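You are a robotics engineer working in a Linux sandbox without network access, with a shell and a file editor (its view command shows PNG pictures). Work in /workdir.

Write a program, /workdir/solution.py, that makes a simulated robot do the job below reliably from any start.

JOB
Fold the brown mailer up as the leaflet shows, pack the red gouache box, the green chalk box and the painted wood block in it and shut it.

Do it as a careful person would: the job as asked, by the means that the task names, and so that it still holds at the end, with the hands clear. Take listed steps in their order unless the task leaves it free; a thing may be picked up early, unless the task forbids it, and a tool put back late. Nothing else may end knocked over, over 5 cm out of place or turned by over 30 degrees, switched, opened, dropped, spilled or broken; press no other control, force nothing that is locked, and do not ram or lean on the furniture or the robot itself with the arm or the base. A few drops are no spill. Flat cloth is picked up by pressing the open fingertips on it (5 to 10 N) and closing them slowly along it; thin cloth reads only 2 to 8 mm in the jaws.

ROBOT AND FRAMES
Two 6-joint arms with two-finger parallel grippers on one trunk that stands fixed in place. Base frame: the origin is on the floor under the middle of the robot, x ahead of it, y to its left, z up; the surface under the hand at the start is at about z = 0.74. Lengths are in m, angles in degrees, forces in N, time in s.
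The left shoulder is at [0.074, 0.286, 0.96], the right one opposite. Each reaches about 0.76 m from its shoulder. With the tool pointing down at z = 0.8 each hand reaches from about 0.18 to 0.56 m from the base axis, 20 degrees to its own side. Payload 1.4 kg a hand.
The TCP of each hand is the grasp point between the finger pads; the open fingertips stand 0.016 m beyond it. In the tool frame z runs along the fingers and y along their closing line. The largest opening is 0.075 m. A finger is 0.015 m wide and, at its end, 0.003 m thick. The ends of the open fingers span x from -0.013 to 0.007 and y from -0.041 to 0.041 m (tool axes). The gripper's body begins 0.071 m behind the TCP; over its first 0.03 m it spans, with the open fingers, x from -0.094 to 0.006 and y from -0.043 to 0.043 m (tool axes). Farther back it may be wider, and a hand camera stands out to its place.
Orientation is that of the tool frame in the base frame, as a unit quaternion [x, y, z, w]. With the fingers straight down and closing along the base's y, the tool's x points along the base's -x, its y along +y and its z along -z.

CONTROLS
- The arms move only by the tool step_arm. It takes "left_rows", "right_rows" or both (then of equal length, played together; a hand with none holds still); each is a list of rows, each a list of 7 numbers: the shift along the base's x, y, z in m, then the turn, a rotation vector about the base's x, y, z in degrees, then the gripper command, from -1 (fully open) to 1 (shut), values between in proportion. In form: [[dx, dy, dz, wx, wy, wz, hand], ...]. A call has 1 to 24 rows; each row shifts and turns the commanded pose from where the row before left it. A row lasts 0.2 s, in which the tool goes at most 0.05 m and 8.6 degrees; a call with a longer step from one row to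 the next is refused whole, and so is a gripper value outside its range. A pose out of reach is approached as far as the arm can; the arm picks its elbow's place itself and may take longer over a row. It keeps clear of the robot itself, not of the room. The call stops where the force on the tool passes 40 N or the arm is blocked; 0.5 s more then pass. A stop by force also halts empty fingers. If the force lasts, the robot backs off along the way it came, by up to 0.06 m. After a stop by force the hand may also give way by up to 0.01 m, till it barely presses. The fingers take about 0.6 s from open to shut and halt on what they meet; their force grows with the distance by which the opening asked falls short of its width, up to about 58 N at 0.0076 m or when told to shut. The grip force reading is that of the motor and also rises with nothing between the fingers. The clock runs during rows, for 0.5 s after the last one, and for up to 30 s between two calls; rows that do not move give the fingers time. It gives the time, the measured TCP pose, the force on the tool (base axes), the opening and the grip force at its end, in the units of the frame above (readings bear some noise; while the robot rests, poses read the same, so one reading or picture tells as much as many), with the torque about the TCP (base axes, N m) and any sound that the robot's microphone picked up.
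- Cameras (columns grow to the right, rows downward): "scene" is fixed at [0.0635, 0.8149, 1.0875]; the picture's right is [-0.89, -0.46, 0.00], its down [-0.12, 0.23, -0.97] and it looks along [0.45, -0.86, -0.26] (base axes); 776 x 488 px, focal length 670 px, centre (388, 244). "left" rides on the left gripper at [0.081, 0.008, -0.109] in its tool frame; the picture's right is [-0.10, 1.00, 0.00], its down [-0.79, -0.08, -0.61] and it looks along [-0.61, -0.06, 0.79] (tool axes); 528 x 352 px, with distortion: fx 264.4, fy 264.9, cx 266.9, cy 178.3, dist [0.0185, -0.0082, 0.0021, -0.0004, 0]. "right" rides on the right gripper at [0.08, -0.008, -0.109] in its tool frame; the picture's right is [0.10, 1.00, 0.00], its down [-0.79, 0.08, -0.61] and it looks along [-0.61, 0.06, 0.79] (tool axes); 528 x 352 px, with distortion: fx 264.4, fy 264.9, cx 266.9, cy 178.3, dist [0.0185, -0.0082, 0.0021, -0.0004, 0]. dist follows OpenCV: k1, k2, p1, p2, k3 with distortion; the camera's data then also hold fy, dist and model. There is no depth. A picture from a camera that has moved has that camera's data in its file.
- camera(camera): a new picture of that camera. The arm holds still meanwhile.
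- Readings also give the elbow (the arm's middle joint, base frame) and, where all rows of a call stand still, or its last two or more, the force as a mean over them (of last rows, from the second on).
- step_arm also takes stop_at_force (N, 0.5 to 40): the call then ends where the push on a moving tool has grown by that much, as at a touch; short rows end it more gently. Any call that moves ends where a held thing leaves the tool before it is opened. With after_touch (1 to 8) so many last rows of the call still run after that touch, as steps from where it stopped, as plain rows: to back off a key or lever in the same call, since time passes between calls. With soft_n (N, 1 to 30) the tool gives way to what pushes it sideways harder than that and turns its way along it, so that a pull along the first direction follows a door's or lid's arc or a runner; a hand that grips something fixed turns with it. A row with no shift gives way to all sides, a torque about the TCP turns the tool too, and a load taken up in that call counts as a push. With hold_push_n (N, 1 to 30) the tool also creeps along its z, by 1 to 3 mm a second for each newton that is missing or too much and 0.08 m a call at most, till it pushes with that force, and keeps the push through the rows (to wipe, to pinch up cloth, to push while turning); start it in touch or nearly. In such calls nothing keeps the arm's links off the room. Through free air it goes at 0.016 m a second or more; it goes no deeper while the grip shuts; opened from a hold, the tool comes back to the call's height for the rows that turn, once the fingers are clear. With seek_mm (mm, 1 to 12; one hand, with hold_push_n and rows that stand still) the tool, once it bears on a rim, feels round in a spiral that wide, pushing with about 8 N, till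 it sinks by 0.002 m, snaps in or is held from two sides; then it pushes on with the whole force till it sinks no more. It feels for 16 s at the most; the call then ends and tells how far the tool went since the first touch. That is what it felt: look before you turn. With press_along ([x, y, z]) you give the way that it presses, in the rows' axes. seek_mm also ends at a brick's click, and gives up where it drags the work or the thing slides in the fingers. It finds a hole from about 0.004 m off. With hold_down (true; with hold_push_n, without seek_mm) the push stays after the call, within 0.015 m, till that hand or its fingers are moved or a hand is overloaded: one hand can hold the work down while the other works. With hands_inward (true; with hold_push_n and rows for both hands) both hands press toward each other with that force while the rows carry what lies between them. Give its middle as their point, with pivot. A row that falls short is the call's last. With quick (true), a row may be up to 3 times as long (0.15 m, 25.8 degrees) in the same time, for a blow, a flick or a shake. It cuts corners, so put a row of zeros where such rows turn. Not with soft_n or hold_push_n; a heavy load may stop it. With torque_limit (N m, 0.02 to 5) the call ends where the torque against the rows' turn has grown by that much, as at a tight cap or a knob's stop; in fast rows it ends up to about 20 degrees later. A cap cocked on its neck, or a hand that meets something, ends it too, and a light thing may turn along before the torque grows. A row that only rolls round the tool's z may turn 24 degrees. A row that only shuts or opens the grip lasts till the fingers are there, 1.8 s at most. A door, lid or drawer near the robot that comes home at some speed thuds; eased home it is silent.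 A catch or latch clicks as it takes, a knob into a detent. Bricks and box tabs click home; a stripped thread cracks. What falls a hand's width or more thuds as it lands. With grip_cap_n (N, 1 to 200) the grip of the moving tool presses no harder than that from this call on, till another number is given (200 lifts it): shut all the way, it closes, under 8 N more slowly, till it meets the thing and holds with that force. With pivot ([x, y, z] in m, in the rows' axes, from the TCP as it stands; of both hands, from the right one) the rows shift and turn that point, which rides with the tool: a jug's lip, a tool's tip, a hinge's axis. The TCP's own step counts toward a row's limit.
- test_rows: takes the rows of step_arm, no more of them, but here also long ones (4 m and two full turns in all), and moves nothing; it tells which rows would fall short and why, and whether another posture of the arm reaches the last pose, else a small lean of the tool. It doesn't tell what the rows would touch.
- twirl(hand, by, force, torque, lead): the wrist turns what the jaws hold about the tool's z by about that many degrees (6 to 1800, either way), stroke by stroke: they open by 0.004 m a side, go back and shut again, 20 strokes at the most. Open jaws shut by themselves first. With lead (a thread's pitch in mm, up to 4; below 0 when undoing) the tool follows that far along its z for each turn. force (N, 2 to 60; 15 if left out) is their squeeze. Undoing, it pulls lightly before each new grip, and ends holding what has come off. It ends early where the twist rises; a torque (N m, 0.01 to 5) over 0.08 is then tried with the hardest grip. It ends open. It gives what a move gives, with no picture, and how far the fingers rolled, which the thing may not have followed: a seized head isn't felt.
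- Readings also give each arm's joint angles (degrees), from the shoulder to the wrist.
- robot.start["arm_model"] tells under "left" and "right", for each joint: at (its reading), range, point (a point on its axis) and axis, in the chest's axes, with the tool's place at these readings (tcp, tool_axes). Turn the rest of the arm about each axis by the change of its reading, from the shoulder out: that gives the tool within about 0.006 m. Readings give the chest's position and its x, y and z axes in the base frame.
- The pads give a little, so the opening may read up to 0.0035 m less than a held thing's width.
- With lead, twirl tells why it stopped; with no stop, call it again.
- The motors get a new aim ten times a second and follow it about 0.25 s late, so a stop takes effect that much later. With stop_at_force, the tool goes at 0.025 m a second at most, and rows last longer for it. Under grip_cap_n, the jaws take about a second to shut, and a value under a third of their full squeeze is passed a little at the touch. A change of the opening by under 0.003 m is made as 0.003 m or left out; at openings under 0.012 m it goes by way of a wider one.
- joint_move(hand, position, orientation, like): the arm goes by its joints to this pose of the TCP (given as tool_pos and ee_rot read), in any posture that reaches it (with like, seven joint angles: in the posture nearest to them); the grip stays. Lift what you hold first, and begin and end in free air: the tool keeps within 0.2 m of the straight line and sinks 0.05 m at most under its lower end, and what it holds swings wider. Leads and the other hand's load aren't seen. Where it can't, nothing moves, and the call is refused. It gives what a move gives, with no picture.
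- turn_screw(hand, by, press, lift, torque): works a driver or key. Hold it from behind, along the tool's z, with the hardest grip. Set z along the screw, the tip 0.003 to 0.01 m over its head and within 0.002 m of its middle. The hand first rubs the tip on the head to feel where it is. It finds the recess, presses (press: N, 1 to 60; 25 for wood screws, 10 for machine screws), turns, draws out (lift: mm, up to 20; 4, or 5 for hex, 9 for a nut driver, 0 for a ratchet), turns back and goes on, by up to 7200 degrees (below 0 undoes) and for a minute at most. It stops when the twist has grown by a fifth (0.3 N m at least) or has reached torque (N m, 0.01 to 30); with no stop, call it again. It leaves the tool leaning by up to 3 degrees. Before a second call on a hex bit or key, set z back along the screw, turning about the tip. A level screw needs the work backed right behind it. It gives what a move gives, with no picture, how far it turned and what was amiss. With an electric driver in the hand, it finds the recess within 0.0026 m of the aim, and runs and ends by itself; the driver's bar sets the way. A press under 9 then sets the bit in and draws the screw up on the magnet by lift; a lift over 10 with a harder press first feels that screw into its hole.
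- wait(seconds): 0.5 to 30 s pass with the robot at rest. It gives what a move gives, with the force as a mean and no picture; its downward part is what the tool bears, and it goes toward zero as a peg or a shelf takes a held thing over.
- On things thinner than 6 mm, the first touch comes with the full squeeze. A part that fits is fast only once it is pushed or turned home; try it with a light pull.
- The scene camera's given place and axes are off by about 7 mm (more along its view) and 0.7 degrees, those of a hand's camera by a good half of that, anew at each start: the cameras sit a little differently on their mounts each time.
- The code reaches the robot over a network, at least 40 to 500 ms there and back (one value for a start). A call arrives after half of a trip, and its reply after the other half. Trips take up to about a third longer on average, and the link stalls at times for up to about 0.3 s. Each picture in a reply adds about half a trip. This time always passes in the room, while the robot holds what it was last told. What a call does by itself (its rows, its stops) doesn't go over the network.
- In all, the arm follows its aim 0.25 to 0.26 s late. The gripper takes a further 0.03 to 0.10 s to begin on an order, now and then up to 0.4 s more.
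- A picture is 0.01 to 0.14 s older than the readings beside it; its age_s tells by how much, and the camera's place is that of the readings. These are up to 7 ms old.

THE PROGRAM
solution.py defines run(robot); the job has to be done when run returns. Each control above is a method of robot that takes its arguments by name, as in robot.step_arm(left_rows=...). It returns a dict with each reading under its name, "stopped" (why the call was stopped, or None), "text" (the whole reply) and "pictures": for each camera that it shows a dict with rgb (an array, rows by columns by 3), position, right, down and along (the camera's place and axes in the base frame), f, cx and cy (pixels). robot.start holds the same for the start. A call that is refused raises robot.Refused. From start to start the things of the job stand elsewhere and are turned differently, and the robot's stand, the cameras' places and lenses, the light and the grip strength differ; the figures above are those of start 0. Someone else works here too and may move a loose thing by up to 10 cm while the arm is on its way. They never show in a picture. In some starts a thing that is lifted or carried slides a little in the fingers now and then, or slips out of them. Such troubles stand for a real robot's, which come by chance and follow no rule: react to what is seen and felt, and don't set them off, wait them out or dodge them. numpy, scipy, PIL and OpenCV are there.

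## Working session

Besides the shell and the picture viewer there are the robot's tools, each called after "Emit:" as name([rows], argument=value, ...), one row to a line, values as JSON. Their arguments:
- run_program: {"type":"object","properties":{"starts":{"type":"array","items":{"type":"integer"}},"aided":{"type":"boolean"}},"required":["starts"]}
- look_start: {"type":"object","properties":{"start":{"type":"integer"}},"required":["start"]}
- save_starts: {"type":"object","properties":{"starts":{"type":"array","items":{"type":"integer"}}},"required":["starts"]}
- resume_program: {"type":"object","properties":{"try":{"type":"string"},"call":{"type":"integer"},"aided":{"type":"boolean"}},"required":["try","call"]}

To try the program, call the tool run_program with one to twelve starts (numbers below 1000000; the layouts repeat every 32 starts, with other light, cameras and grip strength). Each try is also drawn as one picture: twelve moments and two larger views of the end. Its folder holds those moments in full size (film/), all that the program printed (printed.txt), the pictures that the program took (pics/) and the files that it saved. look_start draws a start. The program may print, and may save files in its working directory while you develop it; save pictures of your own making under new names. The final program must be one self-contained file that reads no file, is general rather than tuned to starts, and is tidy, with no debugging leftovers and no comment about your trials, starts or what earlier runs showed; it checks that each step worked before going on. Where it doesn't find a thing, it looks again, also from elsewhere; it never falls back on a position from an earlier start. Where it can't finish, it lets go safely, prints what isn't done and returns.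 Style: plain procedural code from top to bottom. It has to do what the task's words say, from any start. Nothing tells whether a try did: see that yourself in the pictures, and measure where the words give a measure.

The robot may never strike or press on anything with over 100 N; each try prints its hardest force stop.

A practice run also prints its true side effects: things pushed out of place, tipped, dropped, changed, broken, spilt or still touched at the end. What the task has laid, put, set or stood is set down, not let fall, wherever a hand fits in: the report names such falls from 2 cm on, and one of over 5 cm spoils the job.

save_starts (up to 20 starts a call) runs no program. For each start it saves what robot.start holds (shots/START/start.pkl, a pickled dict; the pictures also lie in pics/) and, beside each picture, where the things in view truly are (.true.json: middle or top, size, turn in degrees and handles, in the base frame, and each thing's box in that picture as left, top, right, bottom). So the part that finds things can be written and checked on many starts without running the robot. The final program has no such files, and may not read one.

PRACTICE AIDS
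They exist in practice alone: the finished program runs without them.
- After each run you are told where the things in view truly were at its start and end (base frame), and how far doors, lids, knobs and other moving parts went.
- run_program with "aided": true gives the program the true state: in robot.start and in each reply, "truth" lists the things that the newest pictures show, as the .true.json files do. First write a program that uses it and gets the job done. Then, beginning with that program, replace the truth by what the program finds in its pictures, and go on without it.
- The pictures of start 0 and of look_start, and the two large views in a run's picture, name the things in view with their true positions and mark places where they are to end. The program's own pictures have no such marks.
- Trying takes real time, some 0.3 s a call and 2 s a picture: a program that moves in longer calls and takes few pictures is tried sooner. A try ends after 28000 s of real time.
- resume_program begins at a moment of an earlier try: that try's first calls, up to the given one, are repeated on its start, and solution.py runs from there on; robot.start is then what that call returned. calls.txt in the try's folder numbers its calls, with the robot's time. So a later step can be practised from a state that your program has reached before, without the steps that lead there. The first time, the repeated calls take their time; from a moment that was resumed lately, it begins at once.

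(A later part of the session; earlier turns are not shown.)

```bash
cd /workdir; which gcc g++ cc clang rustc; python3 -c "
import numpy,scipy,cv2,PIL; print(numpy.__version__,scipy.__version__,cv2.__version__,PIL.__version__)
import pkgutil; print([m.name for m in pkgutil.iter_modules() if 'site-packages' in str(m.module_finder)])"; id
cat > rect.py <<'E'
import json,numpy as np,cv2,pickle
def proj(cam,P):
    d=P-cam['position']; x=d@cam['right']; y=d@cam['down']; z=d@cam['along']
    x=x/z;y=y/z
    if 'dist' in cam:
        k1,k2,p1,p2,k3=cam['dist']; r=x*x+y*y; f=1+k1*r+k2*r*r
        x,y=x*f+2*p1*x*y+p2*(r+2*x*x),y*f+p1*(r+2*y*y)+2*p2*x*y
    return np.stack([cam['f']*x+cam['cx'],cam.get('fy',cam['f'])*y+cam['cy']],-1)
if __name__=='__main__':
  out=[]
  for i in [6,4,21,8]:
    s=pickle.load(open(f'shots/{i}/start.pkl','rb'))
    m=json.load(open(f'shots/{i}/pics/000_scene.true.json'))['things'][0]
    a=np.radians(m['yaw']); c=np.array(m['centre'])
    u,v=np.meshgrid(np.arange(-0.28,0.28,0.0007),np.arange(0.34,-0.16,-0.0007))
    P=np.stack([c[0]+u*np.cos(a)-v*np.sin(a),c[1]+u*np.sin(a)+v*np.cos(a),0*u+0.743],-1)
    cam=s['pictures']['scene']; p=proj(cam,P).astype('f4')
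    out.append(cv2.remap(cam['rgb'][...,::-1].copy(),p[...,0],p[...,1],cv2.INTER_CUBIC))
  cv2.imwrite('v/rect.png',np.vstack([np.hstack(out[:2]),np.hstack(out[2:])]))
E
python3 rect.py
```

```text
2.3.5 1.16.1 4.12.0 12.3.0
['OpenGL', 'PIL', 'absl', 'etils', 'fsspec', 'glfw', 'importlib_resources', 'mujoco', 'numpy', 'scipy', 'typing_extensions', 'zipp']
uid=1000(agent) gid=1000(agent) groups=1000(agent)which: no gcc in (/usr/local/sbin:/usr/local/bin:/usr/sbin:/usr/bin:/sbin:/bin)
which: no g++ in (/usr/local/sbin:/usr/local/bin:/usr/sbin:/usr/bin:/sbin:/bin)
which: no cc in (/usr/local/sbin:/usr/local/bin:/usr/sbin:/usr/bin:/sbin:/bin)
which: no clang in (/usr/local/sbin:/usr/local/bin:/usr/sbin:/usr/bin:/sbin:/bin)
which: no rustc in (/usr/local/sbin:/usr/local/bin:/usr/sbin:/usr/bin:/sbin:/bin)
```

View /workdir/v/rect.png

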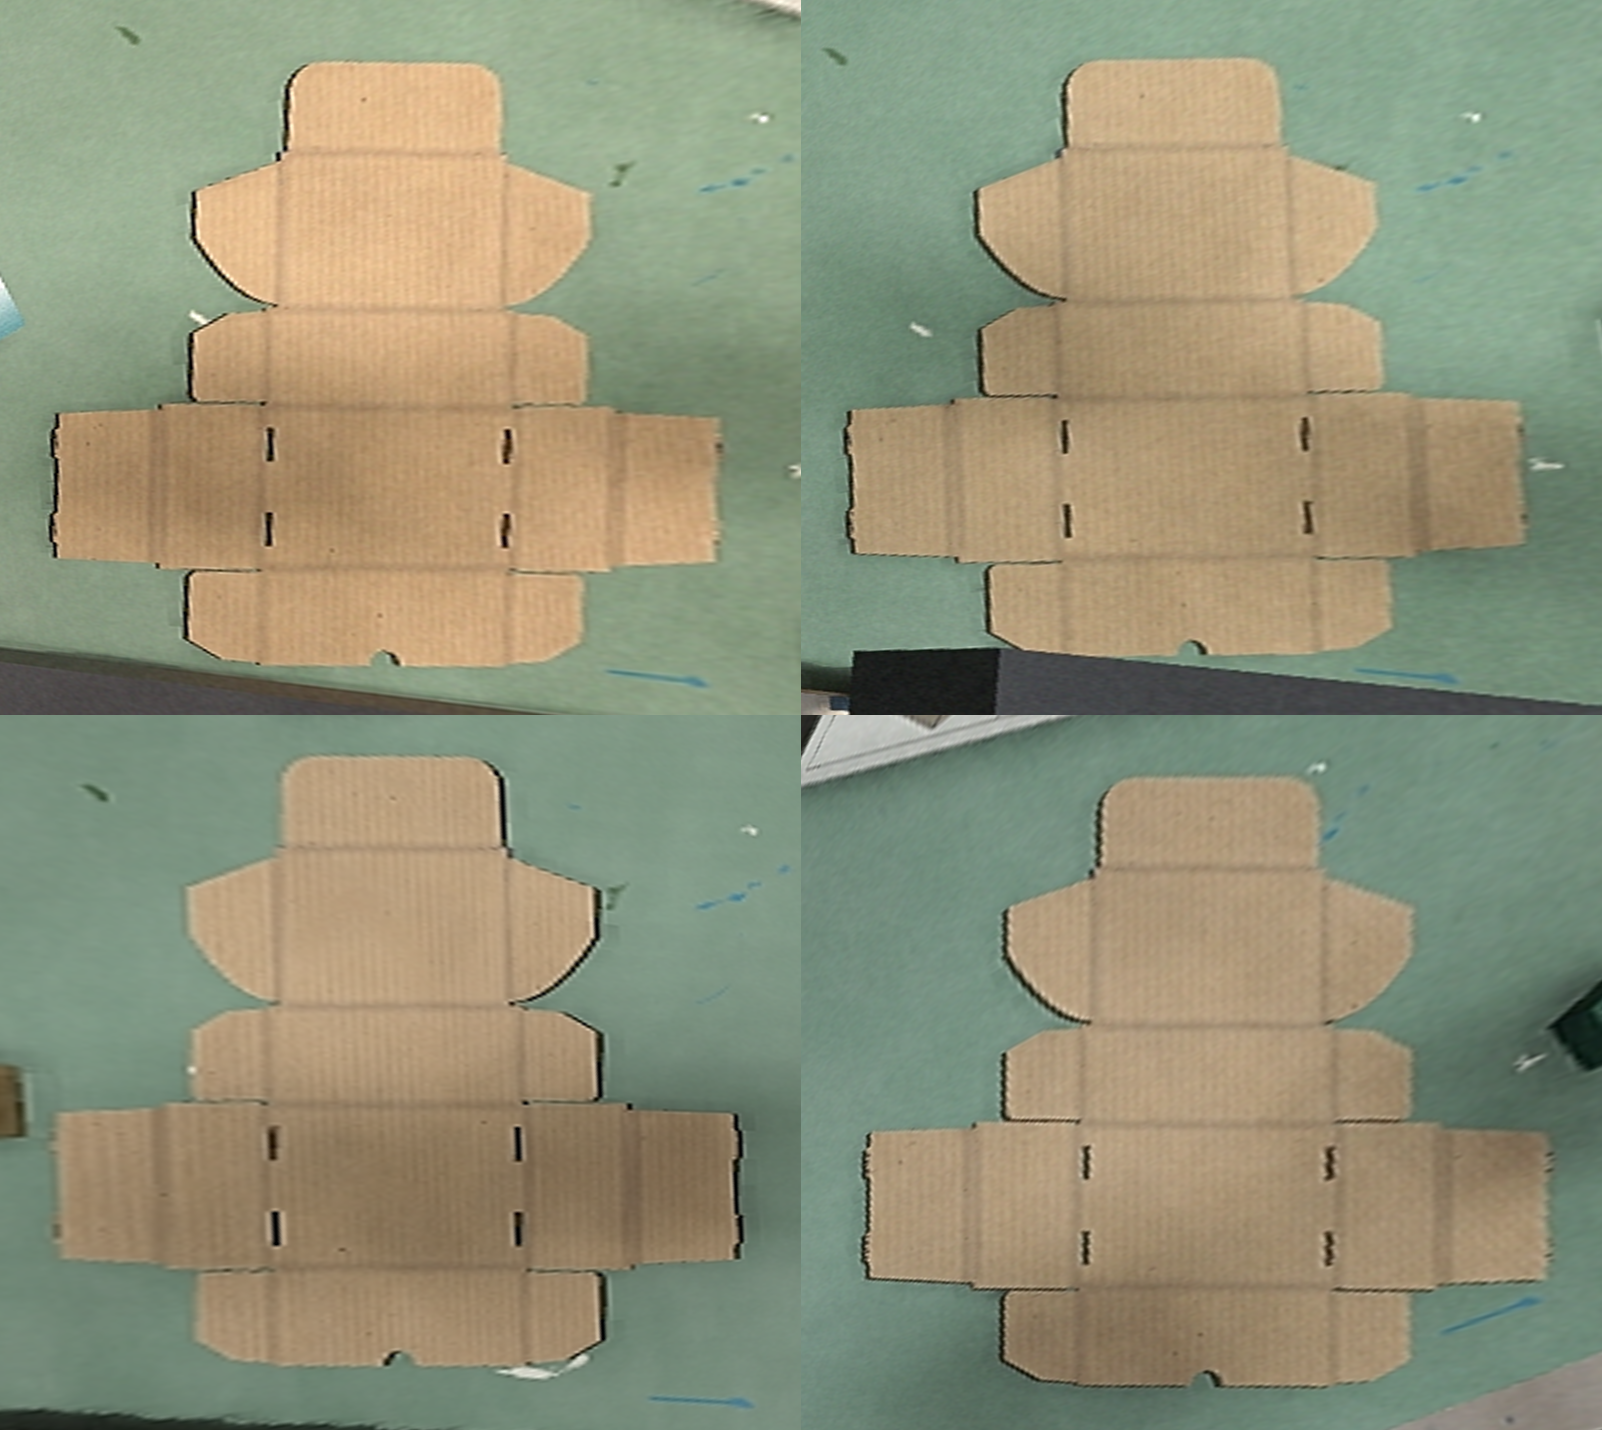

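```bash
cd /workdir; cat > solution.py <<'E'
import numpy as np, os, time
from scipy.spatial.transform import Rotation as Rot
def run(robot):
    print(os.getcwd(), [m for m in dir(robot) if not m.startswith('_')])
    r=robot.start
    print(r.keys())
    t=time.time()
    pl=np.array(r['left_tool_pos']); pr=np.array(r['right_tool_pos'])
    n=12
    dl=(np.array([0.33,0.30,0.86])-pl)/n; dr=(np.array([0.40,0.0,0.90])-pr)/n
    r=robot.step_arm(left_rows=[[*dl,0,0,0,-1]]*n,right_rows=[[*dr,0,0,0,-1]]*n)
    print(r['text'], r['pictures'].keys(), time.time()-t)
    for c in ['scene','left','right']:
        r=robot.camera(camera=c); print(r['text'], r.keys(), time.time()-t)
    r=robot.step_arm(left_rows=[[0,0,0,0,0,7.5,1]]*n,right_rows=[[0,0,0,0,0,0,1]]*n)
    print(r['text'], r['pictures'].keys(), time.time()-t)
    for c in ['scene','left','right']:
        r=robot.camera(camera=c); print(time.time()-t)
    r=robot.test_rows(left_rows=[[0.5,0,0,0,0,7.5,1]])
    print(r)
    r=robot.wait(seconds=1); print(r)
E
```

```text
(no output)
```

Emit:
run_program(starts=[6], aided=true)

```text
start 6: the program ran to its end; ended at 11 s after 10 calls; force stops 0; side effects: none; picture: runs/004_start6/film.png
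truly, at the start (base frame, m): brown mailer middle [0.301, -0.007, 0.741], turned -83.0 degrees; red gouache box middle [0.226, -0.385, 0.748], turned -120.0 degrees; brown mailer inside top [0.305, -0.007, 0.743], turned -83.0 degrees; green chalk box middle [0.346, -0.372, 0.748], turned 7.0 degrees; painted wood block middle [0.38, 0.318, 0.748], turned -53.0 degrees; brown mailer left outer wall middle [0.287, 0.118, 0.741], turned to -0.0 degrees (shut 90.0, open 0.0); brown mailer left front ear middle [0.199, 0.095, 0.741], turned to -0.0 degrees (shut 90.0, open 0.0); brown mailer front wall middle [0.211, -0.017, 0.741], turned to 0.0 degrees (shut 90.0, open 0.0); brown mailer right inner wall middle [0.324, -0.206, 0.741], turned to 0.0 degrees (shut 90.0, open 0.0); brown mailer left wall top middle [0.282, 0.155, 0.741], turned to 0.0 degrees (shut 90.0, open 0.0); brown mailer right wall top middle [0.32, -0.169, 0.741], turned to 0.0 degrees (shut 90.0, open 0.0); brown mailer left back ear middle [0.377, 0.115, 0.741], turned to 0.0 degrees (shut 90.0, open 0.0); brown mailer right outer wall middle [0.316, -0.132, 0.741], turned to -0.0 degrees (shut 90.0, open 0.0); brown mailer left inner wall middle [0.278, 0.192, 0.741], turned to 0.0 degrees (shut 90.0, open 0.0); brown mailer back wall middle [0.392, 0.003, 0.741], turned to -0.0 degrees (shut 90.0, open 0.0); brown mailer right front ear middle [0.225, -0.129, 0.741], turned to -0.0 degrees (shut 90.0, open 0.0)
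truly, at the end (base frame, m): brown mailer middle [0.301, -0.007, 0.741], turned -83.0 degrees; red gouache box middle [0.226, -0.385, 0.748], turned -120.0 degrees; brown mailer inside top [0.305, -0.007, 0.743], turned -83.0 degrees; green chalk box middle [0.346, -0.372, 0.748], turned 7.0 degrees; painted wood block middle [0.38, 0.318, 0.748], turned -53.0 degrees; brown mailer back wall middle [0.392, 0.003, 0.741], turned to -0.0 degrees (shut 90.0, open 0.0); brown mailer left inner wall middle [0.278, 0.192, 0.741], turned to 0.0 degrees (shut 90.0, open 0.0); brown mailer lid middle [0.48, 0.014, 0.741], turned to -0.0 degrees (shut 90.0, open 0.0); brown mailer left wall top middle [0.282, 0.155, 0.741], turned to 0.0 degrees (shut 90.0, open 0.0); brown mailer right back ear middle [0.403, -0.109, 0.741], turned to 0.0 degrees (shut 90.0, open 0.0); brown mailer left back ear middle [0.377, 0.115, 0.741], turned to 0.0 degrees (shut 90.0, open 0.0); brown mailer right lid wing middle [0.492, -0.091, 0.741], turned to 0.0 degrees (shut 90.0, open 0.0); brown mailer left lid wing middle [0.468, 0.118, 0.741], turned to 0.0 degrees (shut 90.0, open 0.0); brown mailer left outer wall middle [0.287, 0.118, 0.741], turned to -0.0 degrees (shut 90.0, open 0.0); brown mailer right outer wall middle [0.316, -0.132, 0.741], turned to -0.0 degrees (shut 90.0, open 0.0); brown mailer tuck flap middle [0.565, 0.024, 0.741], turned to -0.0 degrees (shut 90.0, open 0.0)
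truly, parts that move: brown mailer left outer wall turns from 90 (shut) to 0 (open) degrees: -0 at the start, -0 to -0 on the way, -0 at the end; brown mailer left front ear turns from 90 (shut) to 0 (open) degrees: -0 at the start, -0 to -0 on the way, -0 at the end; brown mailer front wall turns from 90 (shut) to 0 (open) degrees: 0 at the start, 0 to 0 on the way, 0 at the end; brown mailer right inner wall turns from 90 (shut) to 0 (open) degrees: 0 at the start, 0 to 0 on the way, 0 at the end; brown mailer left wall top turns from 90 (shut) to 0 (open) degrees: 0 at the start, 0 to 0 on the way, 0 at the end; brown mailer right wall top turns from 90 (shut) to 0 (open) degrees: 0 at the start, 0 to 0 on the way, 0 at the end; brown mailer left back ear turns from 90 (shut) to 0 (open) degrees: 0 at the start, 0 to 0 on the way, 0 at the end; brown mailer right outer wall turns from 90 (shut) to 0 (open) degrees: -0 at the start, -0 to -0 on the way, -0 at the end
'tilt': 0, 'foot_top_z': [0.74, 0.756]}, {'name': 'painted wood block', 'centre': [0.38, 0.318, 0.748], 'size': [0.066, 0.05, 0.016], 'yaw': -53.0, 'tilt': 0, 'foot_top_z': [0.74, 0.756]}, {'name': 'brown mailer back wall', 'centre': [0.392, 0.003, 0.741], 'moves': 'turns', 'axis': [0.12, -0.99, 0.0], 'pivot': [0.357, -0.001, 0.741], 'now': -0.0, 'shut_open': [90.0, 0.0]}, {'name': 'brown mailer left inner wall', 'centre': [0.278, 0.192, 0.741], 'handles': [[0.275, 0.218, 0.741]], 'moves': 'turns', 'axis': [0.99, 0.12, 0.0], 'pivot': [0.282, 0.158, 0.741], 'now': 0.0, 'shut_open': [90.0, 0.0]}, {'name': 'brown mailer lid', 'centre': [0.48, 0.014, 0.741], 'moves': 'turns', 'axis': [0.12, -0.99, 0.0], 'pivot': [0.426, 0.007, 0.741], 'now': -0.0, 'shut_open': [90.0, 0.0]}, {'name': 'brown mailer left wall top',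 'centre': [0.282, 0.155, 0.741], 'moves': 'turns', 'axis': [0.99, 0.12, 0.0], 'pivot': [0.283, 0.152, 0.741], 'now': 0.0, 'shut_open': [90.0, 0.0]}, {'name': 'brown mailer right back ear', 'centre': [0.403, -0.109, 0.741], 'handles': [[0.401, -0.128, 0.741]], 'moves': 'turns', 'axis': [-0.99, -0.12, 0.0], 'pivot': [0.402, -0.083, 0.741], 'now': 0.0, 'shut_open': [90.0, 0.0]}, {'name': 'brown mailer left back ear', 'centre': [0.377, 0.115, 0.741], 'handles': [[0.371, 0.134, 0.741]], 'moves': 'turns', 'axis': [0.99, 0.12, 0.0], 'pivot': [0.382, 0.09, 0.741], 'now': 0.0, 'shut_open': [90.0, 0.0]}, {'name': 'brown mailer right lid wing', 'centre': [0.492, -0.091, 0.741], 'handles': [[0.506, -0.116, 0.741]], 'moves': 'turns', 'axis': [-0.99, -0.12, 0.0], 'pivot': [0.488, -0.065, 0.741], 'now': 0.0, 'shut_open': [90.0, 0.0]}, {'name': 'brown mailer left lid wing', 'centre': [0.468, 0.118, 0.741], 'handles': [[0.476, 0.146, 0.741]], 'moves': 'turns', 'axis': [0.99, 0.12, 0.0], 'pivot': [0.47, 0.093, 0.741], 'now': 0.0, 'shut_open': [90.0, 0.0]}, {'name': 'brown mailer left outer wall', 'centre': [0.287, 0.118, 0.741], 'moves': 'turns', 'axis': [0.99, 0.12, 0.0], 'pivot': [0.291, 0.083, 0.741], 'now': -0.0, 'shut_open': [90.0, 0.0]}, {'name': 'brown mailer right outer wall', 'centre': [0.316, -0.132, 0.741], 'moves': 'turns', 'axis': [-0.99, -0.12, 0.0], 'pivot': [0.312, -0.097, 0.741], 'now': -0.0, 'shut_open': [90.0, 0.0]}, {'name': 'brown mailer tuck flap', 'centre': [0.565, 0.024, 0.741], 'handles': [[0.588, 0.026, 0.741]], 'moves': 'turns', 'axis': [0.12, -0.99, 0.0], 'pivot': [0.535, 0.02, 0.741], 'now': -0.0, 'shut_open': [90.0, 0.0]}], 'pictures': {}}
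```

```bash
cd /workdir; ls runs/004_start6 runs/004_start6/*/; cat runs/004_start6/calls.txt; cut -c1-330 runs/004_start6/printed.txt | grep -v -E '^(left|right)_(mom|elb|grip|fing)|^chest' | head -70
```

```text
runs/004_start6:
calls.txt
film
film.png
pics
printed.txt
solution.py

runs/004_start6/film/:
00_0s.png
01_0s.png
02_3s.png
03_3s.png
04_3s.png
05_3s.png
06_8s.png
07_8s.png
08_8s.png
09_8s.png
10_11s.png
11_11s.png

runs/004_start6/pics/:
000_left.json
000_left.png
000_right.json
000_right.png
000_scene.json
000_scene.png
002_scene.json
002_scene.png
003_left.json
003_left.png
004_right.json
004_right.png
006_scene.json
006_scene.png
007_left.json
007_left.png
008_right.json
008_right.png
1 3.1 s step_arm
2 3.4 s camera
3 3.9 s camera
4 4.4 s camera
5 7.8 s step_arm
6 8.1 s camera
7 8.5 s camera
8 9.0 s camera
9 9.4 s test_rows
10 11.3 s wait
/workdir/runs/004_start6 ['Refused', 'start']
dict_keys(['stopped', 'text', 'time', 'left_tool_pos', 'left_ee_rot', 'left_contact_force', 'left_moment', 'left_finger_gap', 'left_gripper_force', 'left_joint angles', 'left_elbow', 'right_tool_pos', 'right_ee_rot', 'right_contact_force', 'right_moment', 'right_finger_gap', 'right_gripper_force', 'right_joint angles', 'right_el
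time: 3.1
left_tool_pos: [0.3298, 0.2991, 0.8667]
left_ee_rot: [-0.003, 1.0, -0.006, 0.0]
left_contact_force: [-0.2, -0.5, 1.6]
left_joint angles: [-0.3, 14.5, 0.0, 114.8, 50.8, 89.3, 0.1]
right_tool_pos: [0.4042, -0.0002, 0.9051]
right_ee_rot: [-0.007, 1.0, 0.024, 0.015]
right_contact_force: [-3.4, -3.7, -1.7]
right_joint angles: [37.3, 51.6, 0.0, 47.1, 78.3, 88.8, 36.6]
left joints allow a turn about the tool's z of: [120.0, -120.0]
right joints allow a turn about the tool's z of: [80.0, -160.0]
taken dict_keys(['stopped', 'text', 'taken', 'truth', 'pictures']) 9.863524198532104
taken dict_keys(['stopped', 'text', 'taken', 'truth', 'pictures']) 12.167940378189087
taken dict_keys(['stopped', 'text', 'taken', 'truth', 'pictures']) 14.332325220108032
time: 7.8
left_tool_pos: [0.3266, 0.2972, 0.8571]
left_ee_rot: [-0.682, 0.731, -0.003, -0.003]
left_contact_force: [1.5, 1.2, 0.5]
left_joint angles: [-9.0, 7.4, 0.0, 126.0, 46.7, 89.5, 77.0]
right_tool_pos: [0.402, -0.0012, 0.9063]
right_ee_rot: [-0.003, 1.0, 0.021, 0.01]
right_contact_force: [-2.8, -2.5, -0.6]
right_joint angles: [37.4, 51.7, 0.0, 46.7, 79.2, 88.8, 37.0]
left joints allow a turn about the tool's z of: [210.0, -30.0]
right joints allow a turn about the tool's z of: [80.0, -160.0]
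24.675737619400024
26.875688791275024
29.077418327331543
{'stopped': None, 'text': 'left hand would fall short: row 1 (row 1: joint 4 at its end (1 is at the shoulder); short by 0.244 m and 4.0 degrees; no clear posture reaches the last pose from here)', 'left hand would fall short': 'row 1 (row 1: joint 4 at its end (1 is at the shoulder); short by 0.244 m and 4.0 degrees; no clear p
{'stopped': None, 'text': 'time: 11.3\nleft_tool_pos: [0.3276, 0.2974, 0.8569]\nleft_ee_rot: [-0.692, 0.722, -0.003, -0.003]\nleft_contact_force: [2.5, 0.6, -0.1]\nleft_mean force: [2.48, 0.23, 0.14]\nleft_moment: [0.0, 0.04, -0.05]\nleft_finger_gap: 0.0\nleft_gripper_force: 44.4\nleft_joint angles: [-9.0, 7.4, 0.0, 126.1, 46.7,
```

View /workdir/runs/004_start6/film.png

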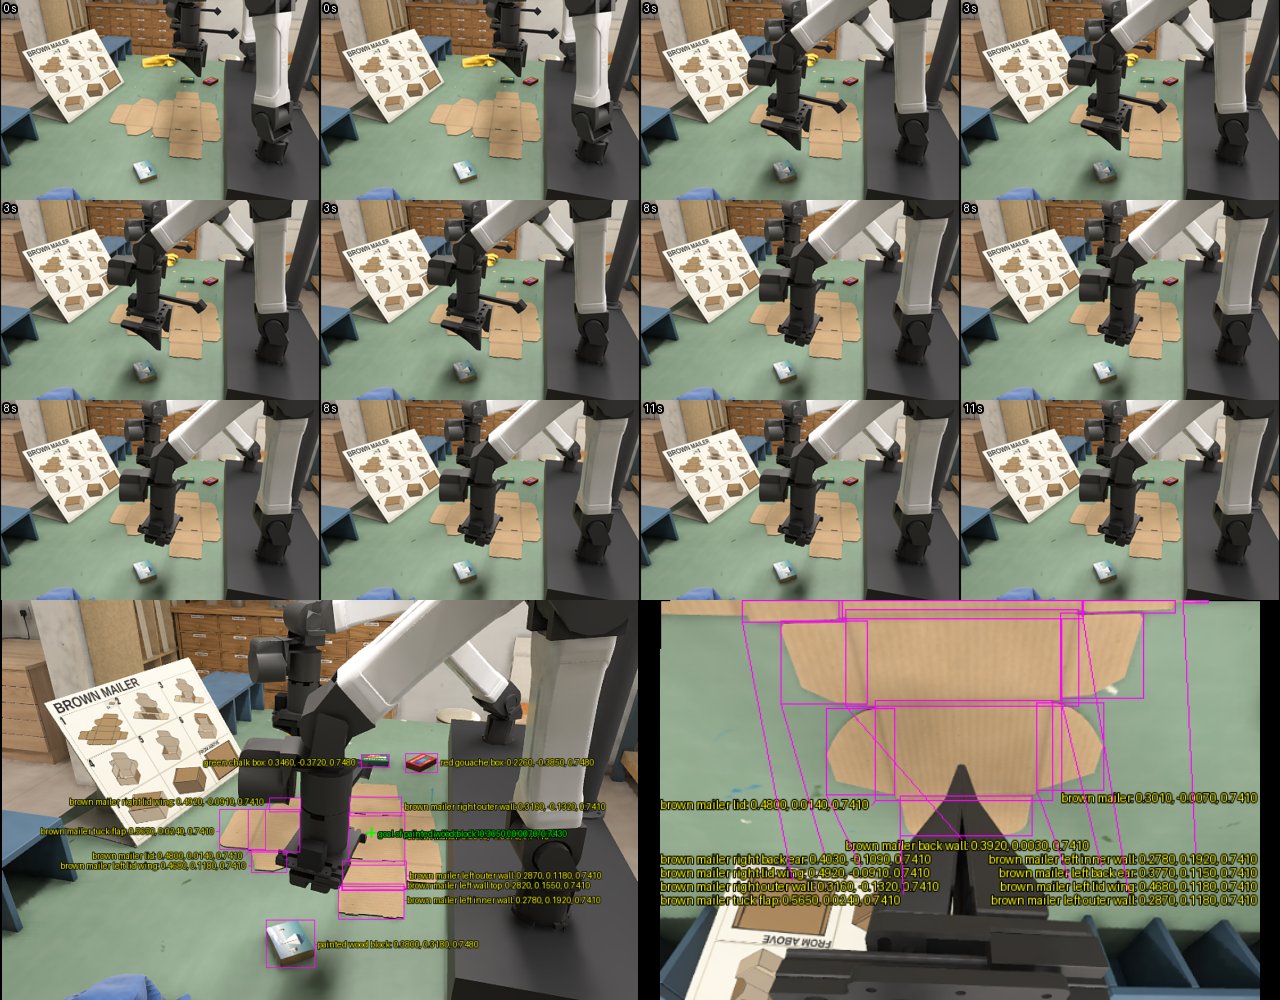

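```bash
cd /workdir; python3 -c "
import cv2,numpy as np
d='runs/004_start6/pics/'
a=cv2.resize(cv2.imread(d+'002_scene.png')[130:390,260:560],None,fx=2.7,fy=2.7,interpolation=cv2.INTER_CUBIC)
b=cv2.resize(cv2.imread('shots/2/pics/000_scene.png')[0:260,230:530],None,fx=2.7,fy=2.7,interpolation=cv2.INTER_CUBIC)
g=lambda x:(255*(x/255.)**0.55).astype('u1')
c=cv2.resize(cv2.imread(d+'003_left.png'),(810,540));e=cv2.resize(cv2.imread(d+'008_right.png'),(810,540))
cv2.imwrite('v/a.png',g(np.vstack([np.hstack([a,b]),np.hstack([c,e])])))
"
```

```text
(no output)
```

View /workdir/v/a.png

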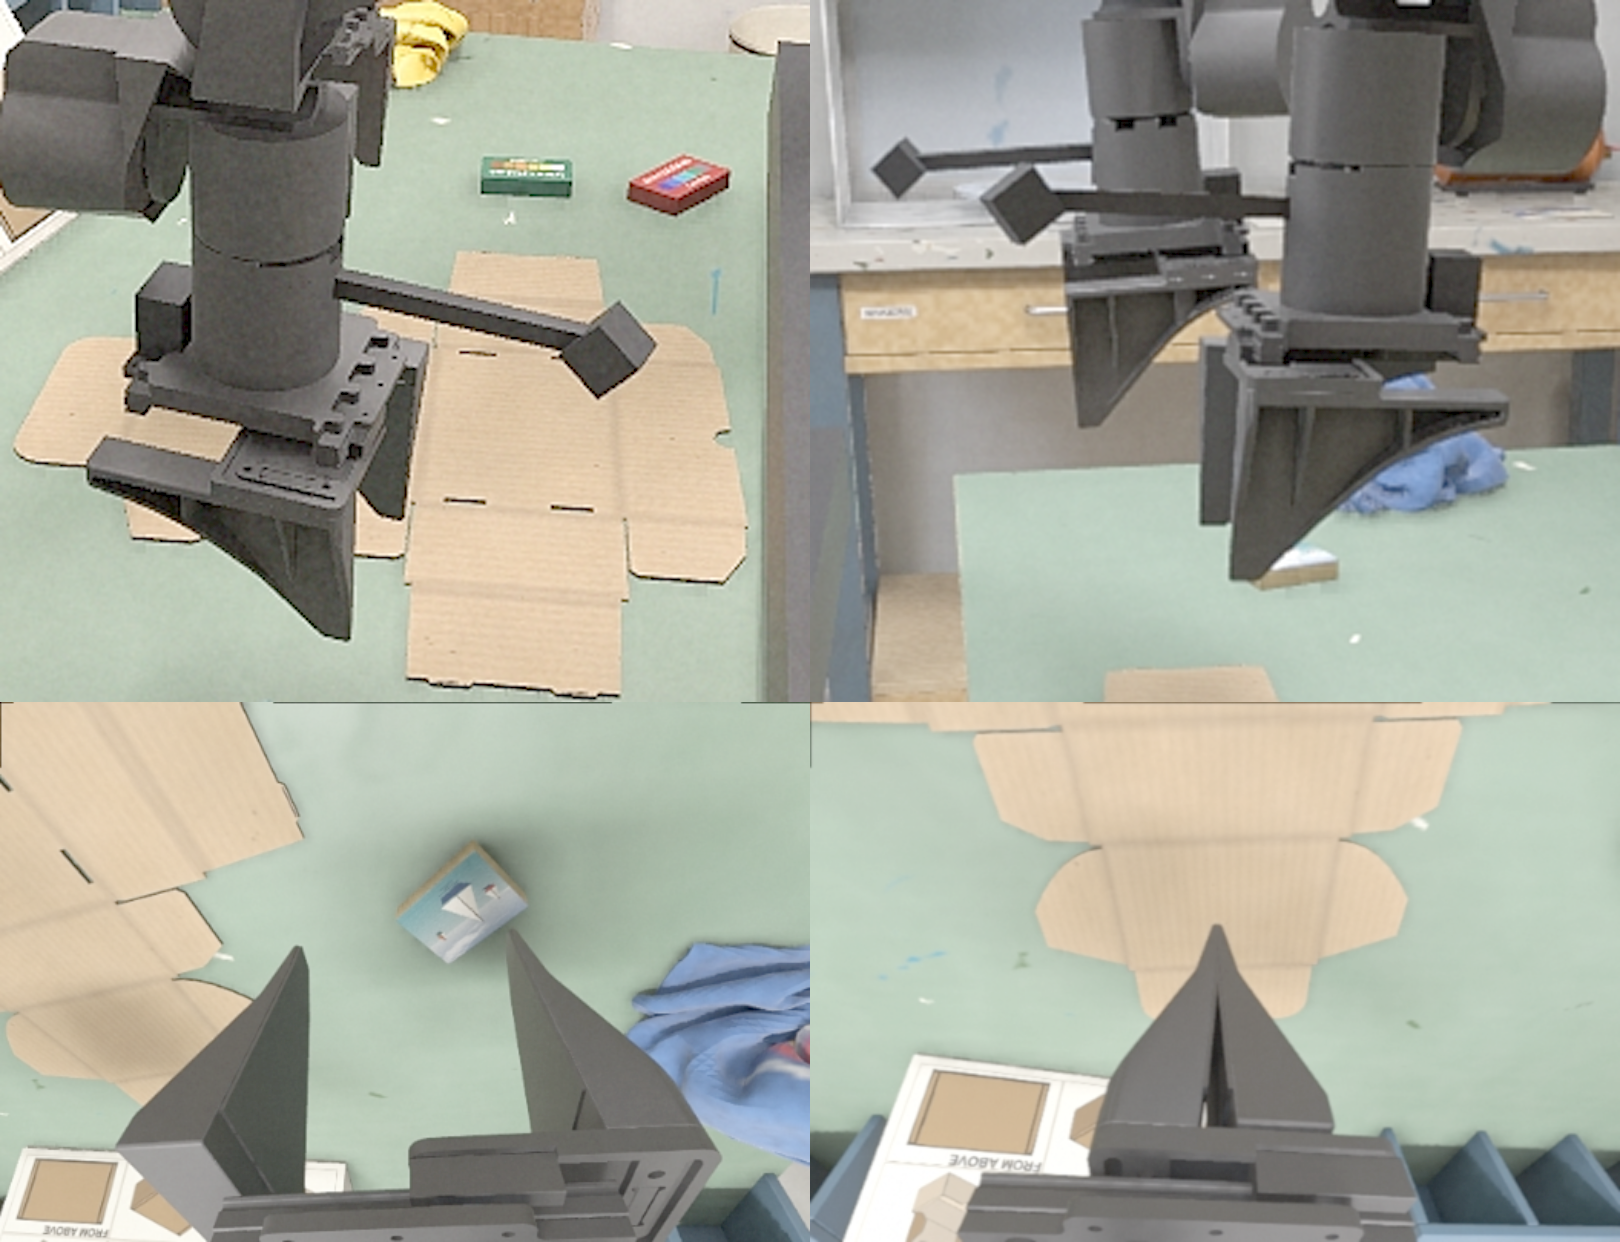

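```bash
cd /workdir; cat > kin0.py <<'E'
import pickle,numpy as np
from scipy.spatial.transform import Rotation as Rot
np.set_printoptions(precision=4,suppress=True,linewidth=200)
# bring the arm model to zero readings, to see the geometry
for i in [0,5,9]:
  s=pickle.load(open(f'shots/{i}/start.pkl','rb'))
  for h in ['left','right']:
    m=s['arm_model'][h]; P=np.array(m['point']);A=np.array(m['axis']);tcp=np.array(m['tcp']);T=np.array(m['tool_axes'])
    tgt=[0,0,0,90,0,90,0]
    for j in range(7):
        if j==2: continue
        R=Rot.from_rotvec(A[j]/np.linalg.norm(A[j])*np.radians(tgt[j]-m['at'][j])).as_matrix(); p=P[j].copy()
        P[j+1:]=(P[j+1:]-p)@R.T+p; A[j+1:]=A[j+1:]@R.T; tcp=R@(tcp-p)+p; T=T@R.T
    if i==0: print(h);print(np.hstack([P,A]))
    print(tcp,T.ravel(),s['chest position'])
E
python3 kin0.py
```

```text
left
[[ 0.06    0.3    -0.0409  0.      0.     -1.    ]
 [ 0.08    0.3     0.     -0.      1.      0.    ]
 [ 0.08    0.3     0.      0.      0.      0.    ]
 [ 0.08    0.2999  0.264  -0.      1.     -0.    ]
 [ 0.325   0.3     0.324  -0.      1.     -0.    ]
 [ 0.399   0.3     0.3635  0.      0.      0.9999]
 [ 0.4343  0.3     0.324  -1.      0.      0.    ]]
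[0.5654 0.3    0.28  ] [ 0.      0.0001 -1.      0.      1.      0.0001  1.     -0.     -0.    ] [0.0, -0.0001, 0.96]
right
[[ 0.06   -0.3    -0.0409  0.      0.      1.    ]
 [ 0.08   -0.3     0.     -0.      1.      0.    ]
 [ 0.08   -0.3     0.      0.      0.      0.    ]
 [ 0.08   -0.2999  0.264  -0.      1.      0.    ]
 [ 0.325  -0.3     0.324  -0.      1.      0.    ]
 [ 0.3989 -0.3     0.3635  0.     -0.     -1.    ]
 [ 0.4343 -0.2999  0.324   1.      0.0001 -0.    ]]
[ 0.5652 -0.3     0.28  ] [-0.     -0.0001 -1.     -0.0001  1.     -0.0001  1.      0.0001 -0.    ] [0.0, -0.0001, 0.96]
[0.5653 0.2999 0.28  ] [ 0.     -0.0001 -1.     -0.      1.     -0.0002  1.      0.     -0.    ] [-0.0, -0.0001, 0.9601]
[ 0.5653 -0.3     0.2799] [-0.0001  0.0001 -1.      0.0001  1.      0.      1.     -0.     -0.0001] [-0.0, -0.0001, 0.9601]
[0.5653 0.3    0.28  ] [-0.0001  0.0001 -1.      0.0001  1.      0.0001  1.     -0.     -0.0001] [-0.0001, 0.0001, 0.9599]
[ 0.5653 -0.3     0.28  ] [-0.0001  0.     -1.      0.      1.      0.0001  1.     -0.     -0.0001] [-0.0001, 0.0001, 0.9599]
```

```bash
cd /workdir
cat > dev.py <<'E'
import numpy as np, pickle, time, sys
from scipy.spatial.transform import Rotation as Rot, Slerp
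np.set_printoptions(precision=4,suppress=True,linewidth=200)
def Rx(d): return Rot.from_euler('x',d,degrees=True).as_matrix()
def Ry(d): return Rot.from_euler('y',d,degrees=True).as_matrix()
def Rz(d): return Rot.from_euler('z',d,degrees=True).as_matrix()
def Rv(ax,d): ax=np.array(ax,float); return Rot.from_rotvec(ax/np.linalg.norm(ax)*np.radians(d)).as_matrix()
DOWN=np.diag([-1.,1,-1])
R0=np.array([[0,0,1.],[0,1,0],[-1,0,0]])
LIM=np.array([[-148,173],[-88,118],[2,175],[-88,88],[2,178],[-118,118.]])
def fk(h,q,links=False):
    s=1 if h=='right' else -1
    R=Rz(s*q[0]); p=np.array([0.06,-0.3*s,0.96])+R@[0.02,0,0]; L=[p]
    R=R@Ry(q[1]); p=p+R@[0,0,0.264]; L.append(p)
    R=R@Ry(q[2]-90); p=p+R@[0.245,0,0.06]; L.append(p)
    R=R@Ry(q[3]); p=p+R@[0.074,0,0]; L.append(p); R5=R
    R=R@Rz(-s*(q[4]-90))@Rx(s*q[5]); p=p+R@[0.1663,0,-0.044]
    if links: return p,R@R0,L,R5
    return p,R@R0
def ik(h,p,R):
    s=1 if h=='right' else -1
    W=p-0.1663*R[:,2]-0.044*R[:,0]-[0.06,-0.3*s,0.96]
    a=np.degrees(np.arctan2(W[1],W[0])); M=Rz(-a)@R@R0.T
    th=np.degrees(np.arctan2(-M[2,0],M[0,0])); ps=np.degrees(np.arcsin(M[1,0])); ph=np.degrees(np.arctan2(-M[1,2],M[1,1]))
    r=np.hypot(W[0],W[1])-0.02-0.074*np.cos(np.radians(th)); z=W[2]+0.074*np.sin(np.radians(th))
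    d=np.hypot(r,z); f=np.hypot(0.245,0.06)
    c=(0.264**2+d*d-f*f)/(2*0.264*d)
    if abs(c)>1: return None,-1000*(d-0.264-f)-5
    e=np.arctan2(z,r)+np.arccos(c); q2=90-np.degrees(e)
    fp=np.degrees(np.arctan2(0.06,0.245)-np.arctan2(z-0.264*np.sin(e),r-0.264*np.cos(e)))
    q=np.array([s*a,q2,fp-q2+90,th-fp,90-s*ps,s*ph])
    return q,min((q-LIM[:,0]).min(),(LIM[:,1]-q).min())
class Bot:
    def __init__(s,robot,cmd=None):
        s.r=robot; s.last=robot.start; s.log=[]; s.truth=s.last.get('truth')
        s.cmd={h:s.pose(h) for h in ('left','right')} if cmd is None else cmd
        s.g={h:1-2*s.last[h+'_finger_gap']/0.075 for h in ('left','right')}
        for h in s.g: s.g[h]=float(np.clip(s.g[h],-1,1))
    def pose(s,h): return np.array(s.last[h+'_tool_pos']),Rot.from_quat(s.last[h+'_ee_rot']).as_matrix()
    def force(s,h): return np.array(s.last[h+'_contact_force'])
    def rows(s,h,p,R,n,g):
        p0,Rr=s.cmd[h]; w=Rot.from_matrix(R@Rr.T).as_rotvec(degrees=True)
        return [[*map(float,(p-p0)/n),*map(float,w/n),float(g)]]*n
    def send(s,rows,**kw):
        r=s.r.step_arm(**{h+'_rows':v for h,v in rows.items()},**kw); s.last=r; s.truth=r.get('truth',s.truth)
        for h,v in rows.items():
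            p,R=s.cmd[h]
            for x in v: p=p+x[:3]; R=Rot.from_rotvec(x[3:6],degrees=True).as_matrix()@R
            s.cmd[h]=(p,R); s.g[h]=v[-1][6]
        if r['stopped']: print('STOPPED',r['stopped'])
        return r
    def go(s,v=0.035,n=None,**kw):
        tg={h:kw.pop(h) for h in ('left','right') if h in kw}; T={}
        for h,t in tg.items():
            t=list(t)+[None]*3
            T[h]=(s.cmd[h][0] if t[0] is None else np.array(t[0],float),s.cmd[h][1] if t[1] is None else t[1],s.g[h] if t[2] is None else t[2])
        if n is None: n=max(1,*[int(np.ceil(max(np.linalg.norm(t[0]-s.cmd[h][0])/v,np.degrees(Rot.from_matrix(t[1]@s.cmd[h][1].T).magnitude())/8))) for h,t in T.items()])
        rows={h:s.rows(h,t[0],t[1],n,t[2]) for h,t in T.items()}
        for i in range(0,n,24): r=s.send({h:x[i:i+24] for h,x in rows.items()},**kw)
        return r
    def show(s,h,tag=''):
        p,R=s.pose(h); pc,Rc=s.cmd[h]
        print(tag,h[0],'t%.1f'%s.last['time'],'p',p,'e',np.round((p-pc)*1000,1),np.round(Rot.from_matrix(R@Rc.T).as_rotvec(degrees=True),1),'F',s.force(h),'gap',s.last[h+'_finger_gap'])
    def thing(s,n):
        for t in s.truth:
            if t['name']==n: return t
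    def angles(s): return {t['name'][13:]:t['now'] for t in s.truth if 'now' in t and abs(t['now'])>0.4}
    def pic(s,c):
        r=s.r.camera(camera=c); s.truth=r.get('truth',s.truth); return r['pictures'][c]
E
cat > solution.py <<'E'
import sys; sys.path.insert(0,'/workdir')
from dev import *
def run(robot):
    b=Bot(robot); t0=time.time()
    for h in ('left','right'):
        q=np.delete(b.last[h+'_joint angles'],2); print(fk(h,q)[0],b.pose(h)[0],ik(h,*b.pose(h)),q)
    b.go(left=([0.36,0.25,0.93],DOWN,1),right=([0.35,-0.04,0.86],DOWN,1)); b.show('right'); b.show('left')
    for i in range(3): b.go(right=(),n=1); b.show('right','still')
    b.pic('right')
    b.go(right=([0.35,-0.04,0.79],)); b.show('right')
    b.pic('right')
    for z in np.arange(0.775,0.725,-0.005):
        b.go(right=([0.35,-0.04,z],)); b.show('right','%.3f'%z)
    b.pic('right');b.pic('scene'); print(b.thing('brown mailer'))
    for y in np.arange(-0.03,0.021,0.01):
        b.go(right=([0.35,y,0.74],)); b.show('right','%.3f'%y); print(b.thing('brown mailer')['centre'])
    b.go(right=([0.35,0.02,0.80],)); b.show('right')
    b.go(right=([0.35,0.02,0.73],),stop_at_force=5,n=10); b.show('right'); print(b.last['text'][:200])
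    b.go(right=(),n=1); b.show('right','still')
    b.go(right=(b.cmd['right'][0]+[0,0,0.05],)); b.show('right')
    print(time.time()-t0, b.last['time']); print('\n'*3000)
E
```

```text
(no output)
```

Emit:
run_program(starts=[2], aided=true)

```text
start 2: the program ran to its end; ended at 27 s after 30 calls; force stops 0; side effects: none; picture: runs/005_start2/film.png
truly, at the start (base frame, m): brown mailer middle [0.364, -0.041, 0.741], turned -94.0 degrees; red gouache box middle [0.329, -0.324, 0.748], turned 178.0 degrees; brown mailer inside top [0.368, -0.041, 0.743], turned -94.0 degrees; green chalk box middle [0.488, -0.299, 0.748], turned 14.0 degrees; painted wood block middle [0.483, 0.386, 0.748], turned -164.0 degrees; brown mailer right wall top middle [0.352, -0.204, 0.741], turned to 0.0 degrees (shut 90.0, open 0.0); brown mailer right outer wall middle [0.355, -0.166, 0.741], turned to -0.0 degrees (shut 90.0, open 0.0); brown mailer left front ear middle [0.282, 0.078, 0.741], turned to -0.0 degrees (shut 90.0, open 0.0); brown mailer right inner wall middle [0.35, -0.241, 0.741], turned to 0.0 degrees (shut 90.0, open 0.0); brown mailer left outer wall middle [0.373, 0.084, 0.741], turned to -0.0 degrees (shut 90.0, open 0.0); brown mailer left wall top middle [0.375, 0.122, 0.741], turned to 0.0 degrees (shut 90.0, open 0.0); brown mailer left inner wall middle [0.378, 0.159, 0.741], turned to 0.0 degrees (shut 90.0, open 0.0); brown mailer right front ear middle [0.267, -0.147, 0.741], turned to -0.0 degrees (shut 90.0, open 0.0); brown mailer right back ear middle [0.445, -0.159, 0.741], turned to 0.0 degrees (shut 90.0, open 0.0); brown mailer front wall middle [0.273, -0.034, 0.741], turned to 0.0 degrees (shut 90.0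, open 0.0); brown mailer left back ear middle [0.461, 0.065, 0.741], turned to 0.0 degrees (shut 90.0, open 0.0)
truly, at the end (base frame, m): brown mailer middle [0.364, -0.011, 0.741], turned -95.0 degrees; red gouache box middle [0.329, -0.324, 0.748], turned 178.0 degrees; brown mailer inside top [0.368, -0.011, 0.743], turned -95.0 degrees; green chalk box middle [0.488, -0.299, 0.748], turned 14.0 degrees; painted wood block middle [0.483, 0.386, 0.748], turned -164.0 degrees; brown mailer front wall middle [0.273, -0.002, 0.742], turned to 0.0 degrees (shut 90.0, open 0.0); brown mailer back wall middle [0.455, -0.019, 0.741], turned to -0.0 degrees (shut 90.0, open 0.0); brown mailer left outer wall middle [0.375, 0.114, 0.742], turned to 0.0 degrees (shut 90.0, open 0.0); brown mailer left front ear middle [0.285, 0.11, 0.742], turned to 0.0 degrees (shut 90.0, open 0.0); brown mailer left back ear middle [0.463, 0.093, 0.742], turned to 0.0 degrees (shut 90.0, open 0.0); brown mailer right outer wall middle [0.352, -0.136, 0.742], turned to 0.0 degrees (shut 90.0, open 0.0); brown mailer left wall top middle [0.379, 0.152, 0.742], turned to -0.0 degrees (shut 90.0, open 0.0); brown mailer right front ear middle [0.264, -0.114, 0.742], turned to 0.0 degrees (shut 90.0, open 0.0); brown mailer right back ear middle [0.442, -0.131, 0.742], turned to 0.0 degrees (shut 90.0, open 0.0); brown mailer right wall top middle [0.349, -0.173, 0.742], turned to -0.0 degrees (shut 90.0, open 0.0); brown mailer lid middle [0.543, -0.028, 0.742], turned to 0.0 degrees (shut 90.0, open 0.0)
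truly, parts that move: brown mailer right wall top turns from 90 (shut) to 0 (open) degrees: 0 at the start, 0 to 0 on the way, -0 at the end; brown mailer right outer wall turns from 90 (shut) to 0 (open) degrees: -0 at the start, -0 to -0 on the way, 0 at the end; brown mailer left front ear turns from 90 (shut) to 0 (open) degrees: -0 at the start, -0 to -0 on the way, 0 at the end; brown mailer right inner wall turns from 90 (shut) to 0 (open) degrees: 0 at the start, 0 to 0 on the way, 0 at the end; brown mailer left outer wall turns from 90 (shut) to 0 (open) degrees: -0 at the start, -0 to -0 on the way, 0 at the end; brown mailer left wall top turns from 90 (shut) to 0 (open) degrees: 0 at the start, 0 to 0 on the way, -0 at the end; brown mailer left inner wall turns from 90 (shut) to 0 (open) degrees: 0 at the start, 0 to 0 on the way, 0 at the end; brown mailer right front ear turns from 90 (shut) to 0 (open) degrees: -0 at the start, -0 to -0 on the way, 0 at the end
```

```bash
cd /workdir; cat > last <<'E'
#!/bin/bash
d=$(ls -d /workdir/runs/* | sort | tail -1); echo $d; grep -v '^\s*$' $d/printed.txt | cut -c1-${1:-260}
E
chmod +x last; ./last
```

```text
/workdir/runs/005_start2
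[0.3154 0.1022 0.9527] [0.3151 0.1025 0.9524] (array([33.1976, 18.8208, 88.8503, 71.8347, 89.228 , 32.0551]), np.float64(16.165343346957073)) [33.2 18.8 88.8 71.8 89.2 32.1]
[ 0.3489 -0.1859  0.9522] [ 0.3489 -0.1861  0.9523] (array([18.6681, 16.9852, 91.2034, 71.0141, 89.4203, 18.2138]), np.float64(16.985855070042348)) [18.7 17.  91.2 71.  89.4 18.1]
 r t1.6 p [ 0.3433 -0.047   0.8636] e [-6.7 -7.   3.6] [-0.   1.1  1.5] F [-2.1 -1.8 -0.2] gap 0.0
 l t1.6 p [0.3581 0.2484 0.93  ] e [-1.9 -1.6  0. ] [0.  1.1 1.7] F [2.6 0.2 1. ] gap 0.0
still r t2.5 p [ 0.3446 -0.0454  0.8644] e [-5.4 -5.4  4.4] [0.1 1.  0.7] F [-2.3 -2.2  0. ] gap 0.0
still r t3.4 p [ 0.3447 -0.0453  0.8644] e [-5.3 -5.3  4.4] [0.1 1.  0.7] F [-2.  -2.4  0. ] gap 0.0
still r t4.2 p [ 0.3447 -0.0452  0.8644] e [-5.3 -5.2  4.4] [0.1 1.  0.7] F [-2.3 -2.  -0.3] gap 0.0
 r t5.5 p [ 0.3472 -0.0423  0.8007] e [-2.8 -2.3 10.7] [-0.   1.1  0.7] F [-0.1  0.4 -0.1] gap 0.0
0.775 r t6.6 p [ 0.3522 -0.0379  0.7891] e [ 2.2  2.1 14.1] [ 1.  -0.1  0.7] F [0.3 0.6 1. ] gap 0.0
0.770 r t7.5 p [ 0.354  -0.037   0.7845] e [ 4.   3.  14.5] [ 1.3 -0.3  0.7] F [ 0.6 -0.6  1.5] gap 0.0
0.765 r t8.4 p [ 0.3532 -0.0372  0.7781] e [ 3.2  2.8 13.1] [ 1.1 -0.3  0.7] F [1.2 0.1 0.6] gap 0.0
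0.760 r t9.2 p [ 0.3529 -0.0373  0.773 ] e [ 2.9  2.7 13. ] [ 1.1 -0.3  0.7] F [0.3 0.  0.7] gap 0.0
0.755 r t10.1 p [ 0.353  -0.0369  0.7675] e [ 3.   3.1 12.5] [ 1.1 -0.3  0.7] F [0.3 0.2 1.2] gap 0.0
0.750 r t10.9 p [ 0.3522 -0.0378  0.7612] e [ 2.2  2.2 11.2] [ 0.9 -0.1  0.7] F [ 1.1 -1.2  1.2] gap 0.0
0.745 r t11.8 p [ 0.3532 -0.0367  0.7603] e [ 3.2  3.3 15.3] [ 1.1 -0.2  0.7] F [0.  0.2 3.7] gap 0.0
0.740 r t12.7 p [ 0.3531 -0.0367  0.7598] e [ 3.1  3.3 19.8] [ 1.1 -0.2  0.7] F [-1.7 -0.6  5.8] gap 0.0
0.735 r t13.5 p [ 0.3531 -0.0366  0.7593] e [ 3.1  3.4 24.3] [ 1.1 -0.2  0.7] F [-1.  -0.7  7.8] gap 0.0
0.730 r t14.4 p [ 0.3531 -0.0367  0.7588] e [ 3.1  3.3 28.8] [ 1.1 -0.2  0.6] F [-0.3 -1.2 10.5] gap 0.0
0.725 r t15.2 p [ 0.3532 -0.0367  0.7582] e [ 3.2  3.3 33.2] [ 1.1 -0.2  0.6] F [ 0.2 -1.8 12.2] gap 0.0
{'name': 'brown mailer', 'centre': [0.364, -0.041, 0.741], 'size': [0.181, 0.113, 0.003], 'yaw': -94.0, 'tilt': 0, 'foot_top_z': [0.74, 0.743]}
-0.030 r t16.6 p [ 0.3529 -0.0358  0.7595] e [ 2.9 -5.8 19.5] [0.7 0.1 0.5] F [-2.7 -4.   7.5] gap 0.0
[0.364, -0.041, 0.741]
-0.020 r t17.5 p [ 0.3524 -0.0327  0.7594] e [  2.4 -12.7  19.4] [-0.8  0.1  0.5] F [-1.8 -4.9  7.1] gap 0.0
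[0.364, -0.04, 0.741]
-0.010 r t18.3 p [ 0.3523 -0.0261  0.7593] e [  2.3 -16.1  19.3] [-1.6  0.1  0.6] F [-1.7 -6.6  7.5] gap 0.0
[0.364, -0.035, 0.741]
0.000 r t19.2 p [ 0.3522 -0.0159  0.7597] e [  2.2 -15.9  19.7] [-1.9 -0.1  0.6] F [-1.7 -5.1  7.2] gap 0.0
[0.364, -0.027, 0.741]
0.010 r t20.1 p [ 0.3525 -0.0065  0.76  ] e [  2.5 -16.5  20. ] [-1.9 -0.1  0.6] F [-2.2 -5.7  6.7] gap 0.0
[0.364, -0.02, 0.741]
0.020 r t20.9 p [0.3531 0.0037 0.7602] e [  3.1 -16.3  20.2] [-1.9 -0.2  0.6] F [-2.2 -5.7  7.4] gap 0.0
[0.364, -0.012, 0.741]
 r t22.0 p [0.3486 0.0125 0.7765] e [ -1.4  -7.5 -23.5] [-1.8  0.5  0.6] F [ 0.6  0.  -1.6] gap 0.0
STOPPED stopped in row 10 (right hand): the force on the tool changed by as much as was asked; the commanded pose now lies on the row's line, as far along as the tool got
 r t25.5 p [0.3559 0.0184 0.7622] e [ 5.9 -1.6 32.2] [-0.2 -1.4  0.5] F [-0.9  0.4  1.7] gap 0.0
time: 25.5
left_tool_pos: [0.3568, 0.25, 0.9292]
left_ee_rot: [-0.006, 1.0, 0.0, -0.011]
left_contact_force: [-1.2, -0.2, 0.1]
left_moment: [0.0, 0.02, -0.01]
left_finger_gap: 0.0
left_gripper_force: 
still r t26.4 p [0.3559 0.0184 0.7623] e [ 5.9 -1.6 32.3] [-0.2 -1.4  0.5] F [-0.1 -1.   1.2] gap 0.0
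 r t27.4 p [0.3555 0.0176 0.7917] e [ 5.5 -2.4 11.7] [-0.8 -0.8  0.5] F [-0.1  0.8 -1. ] gap 0.0
163.77051281929016 27.4
```

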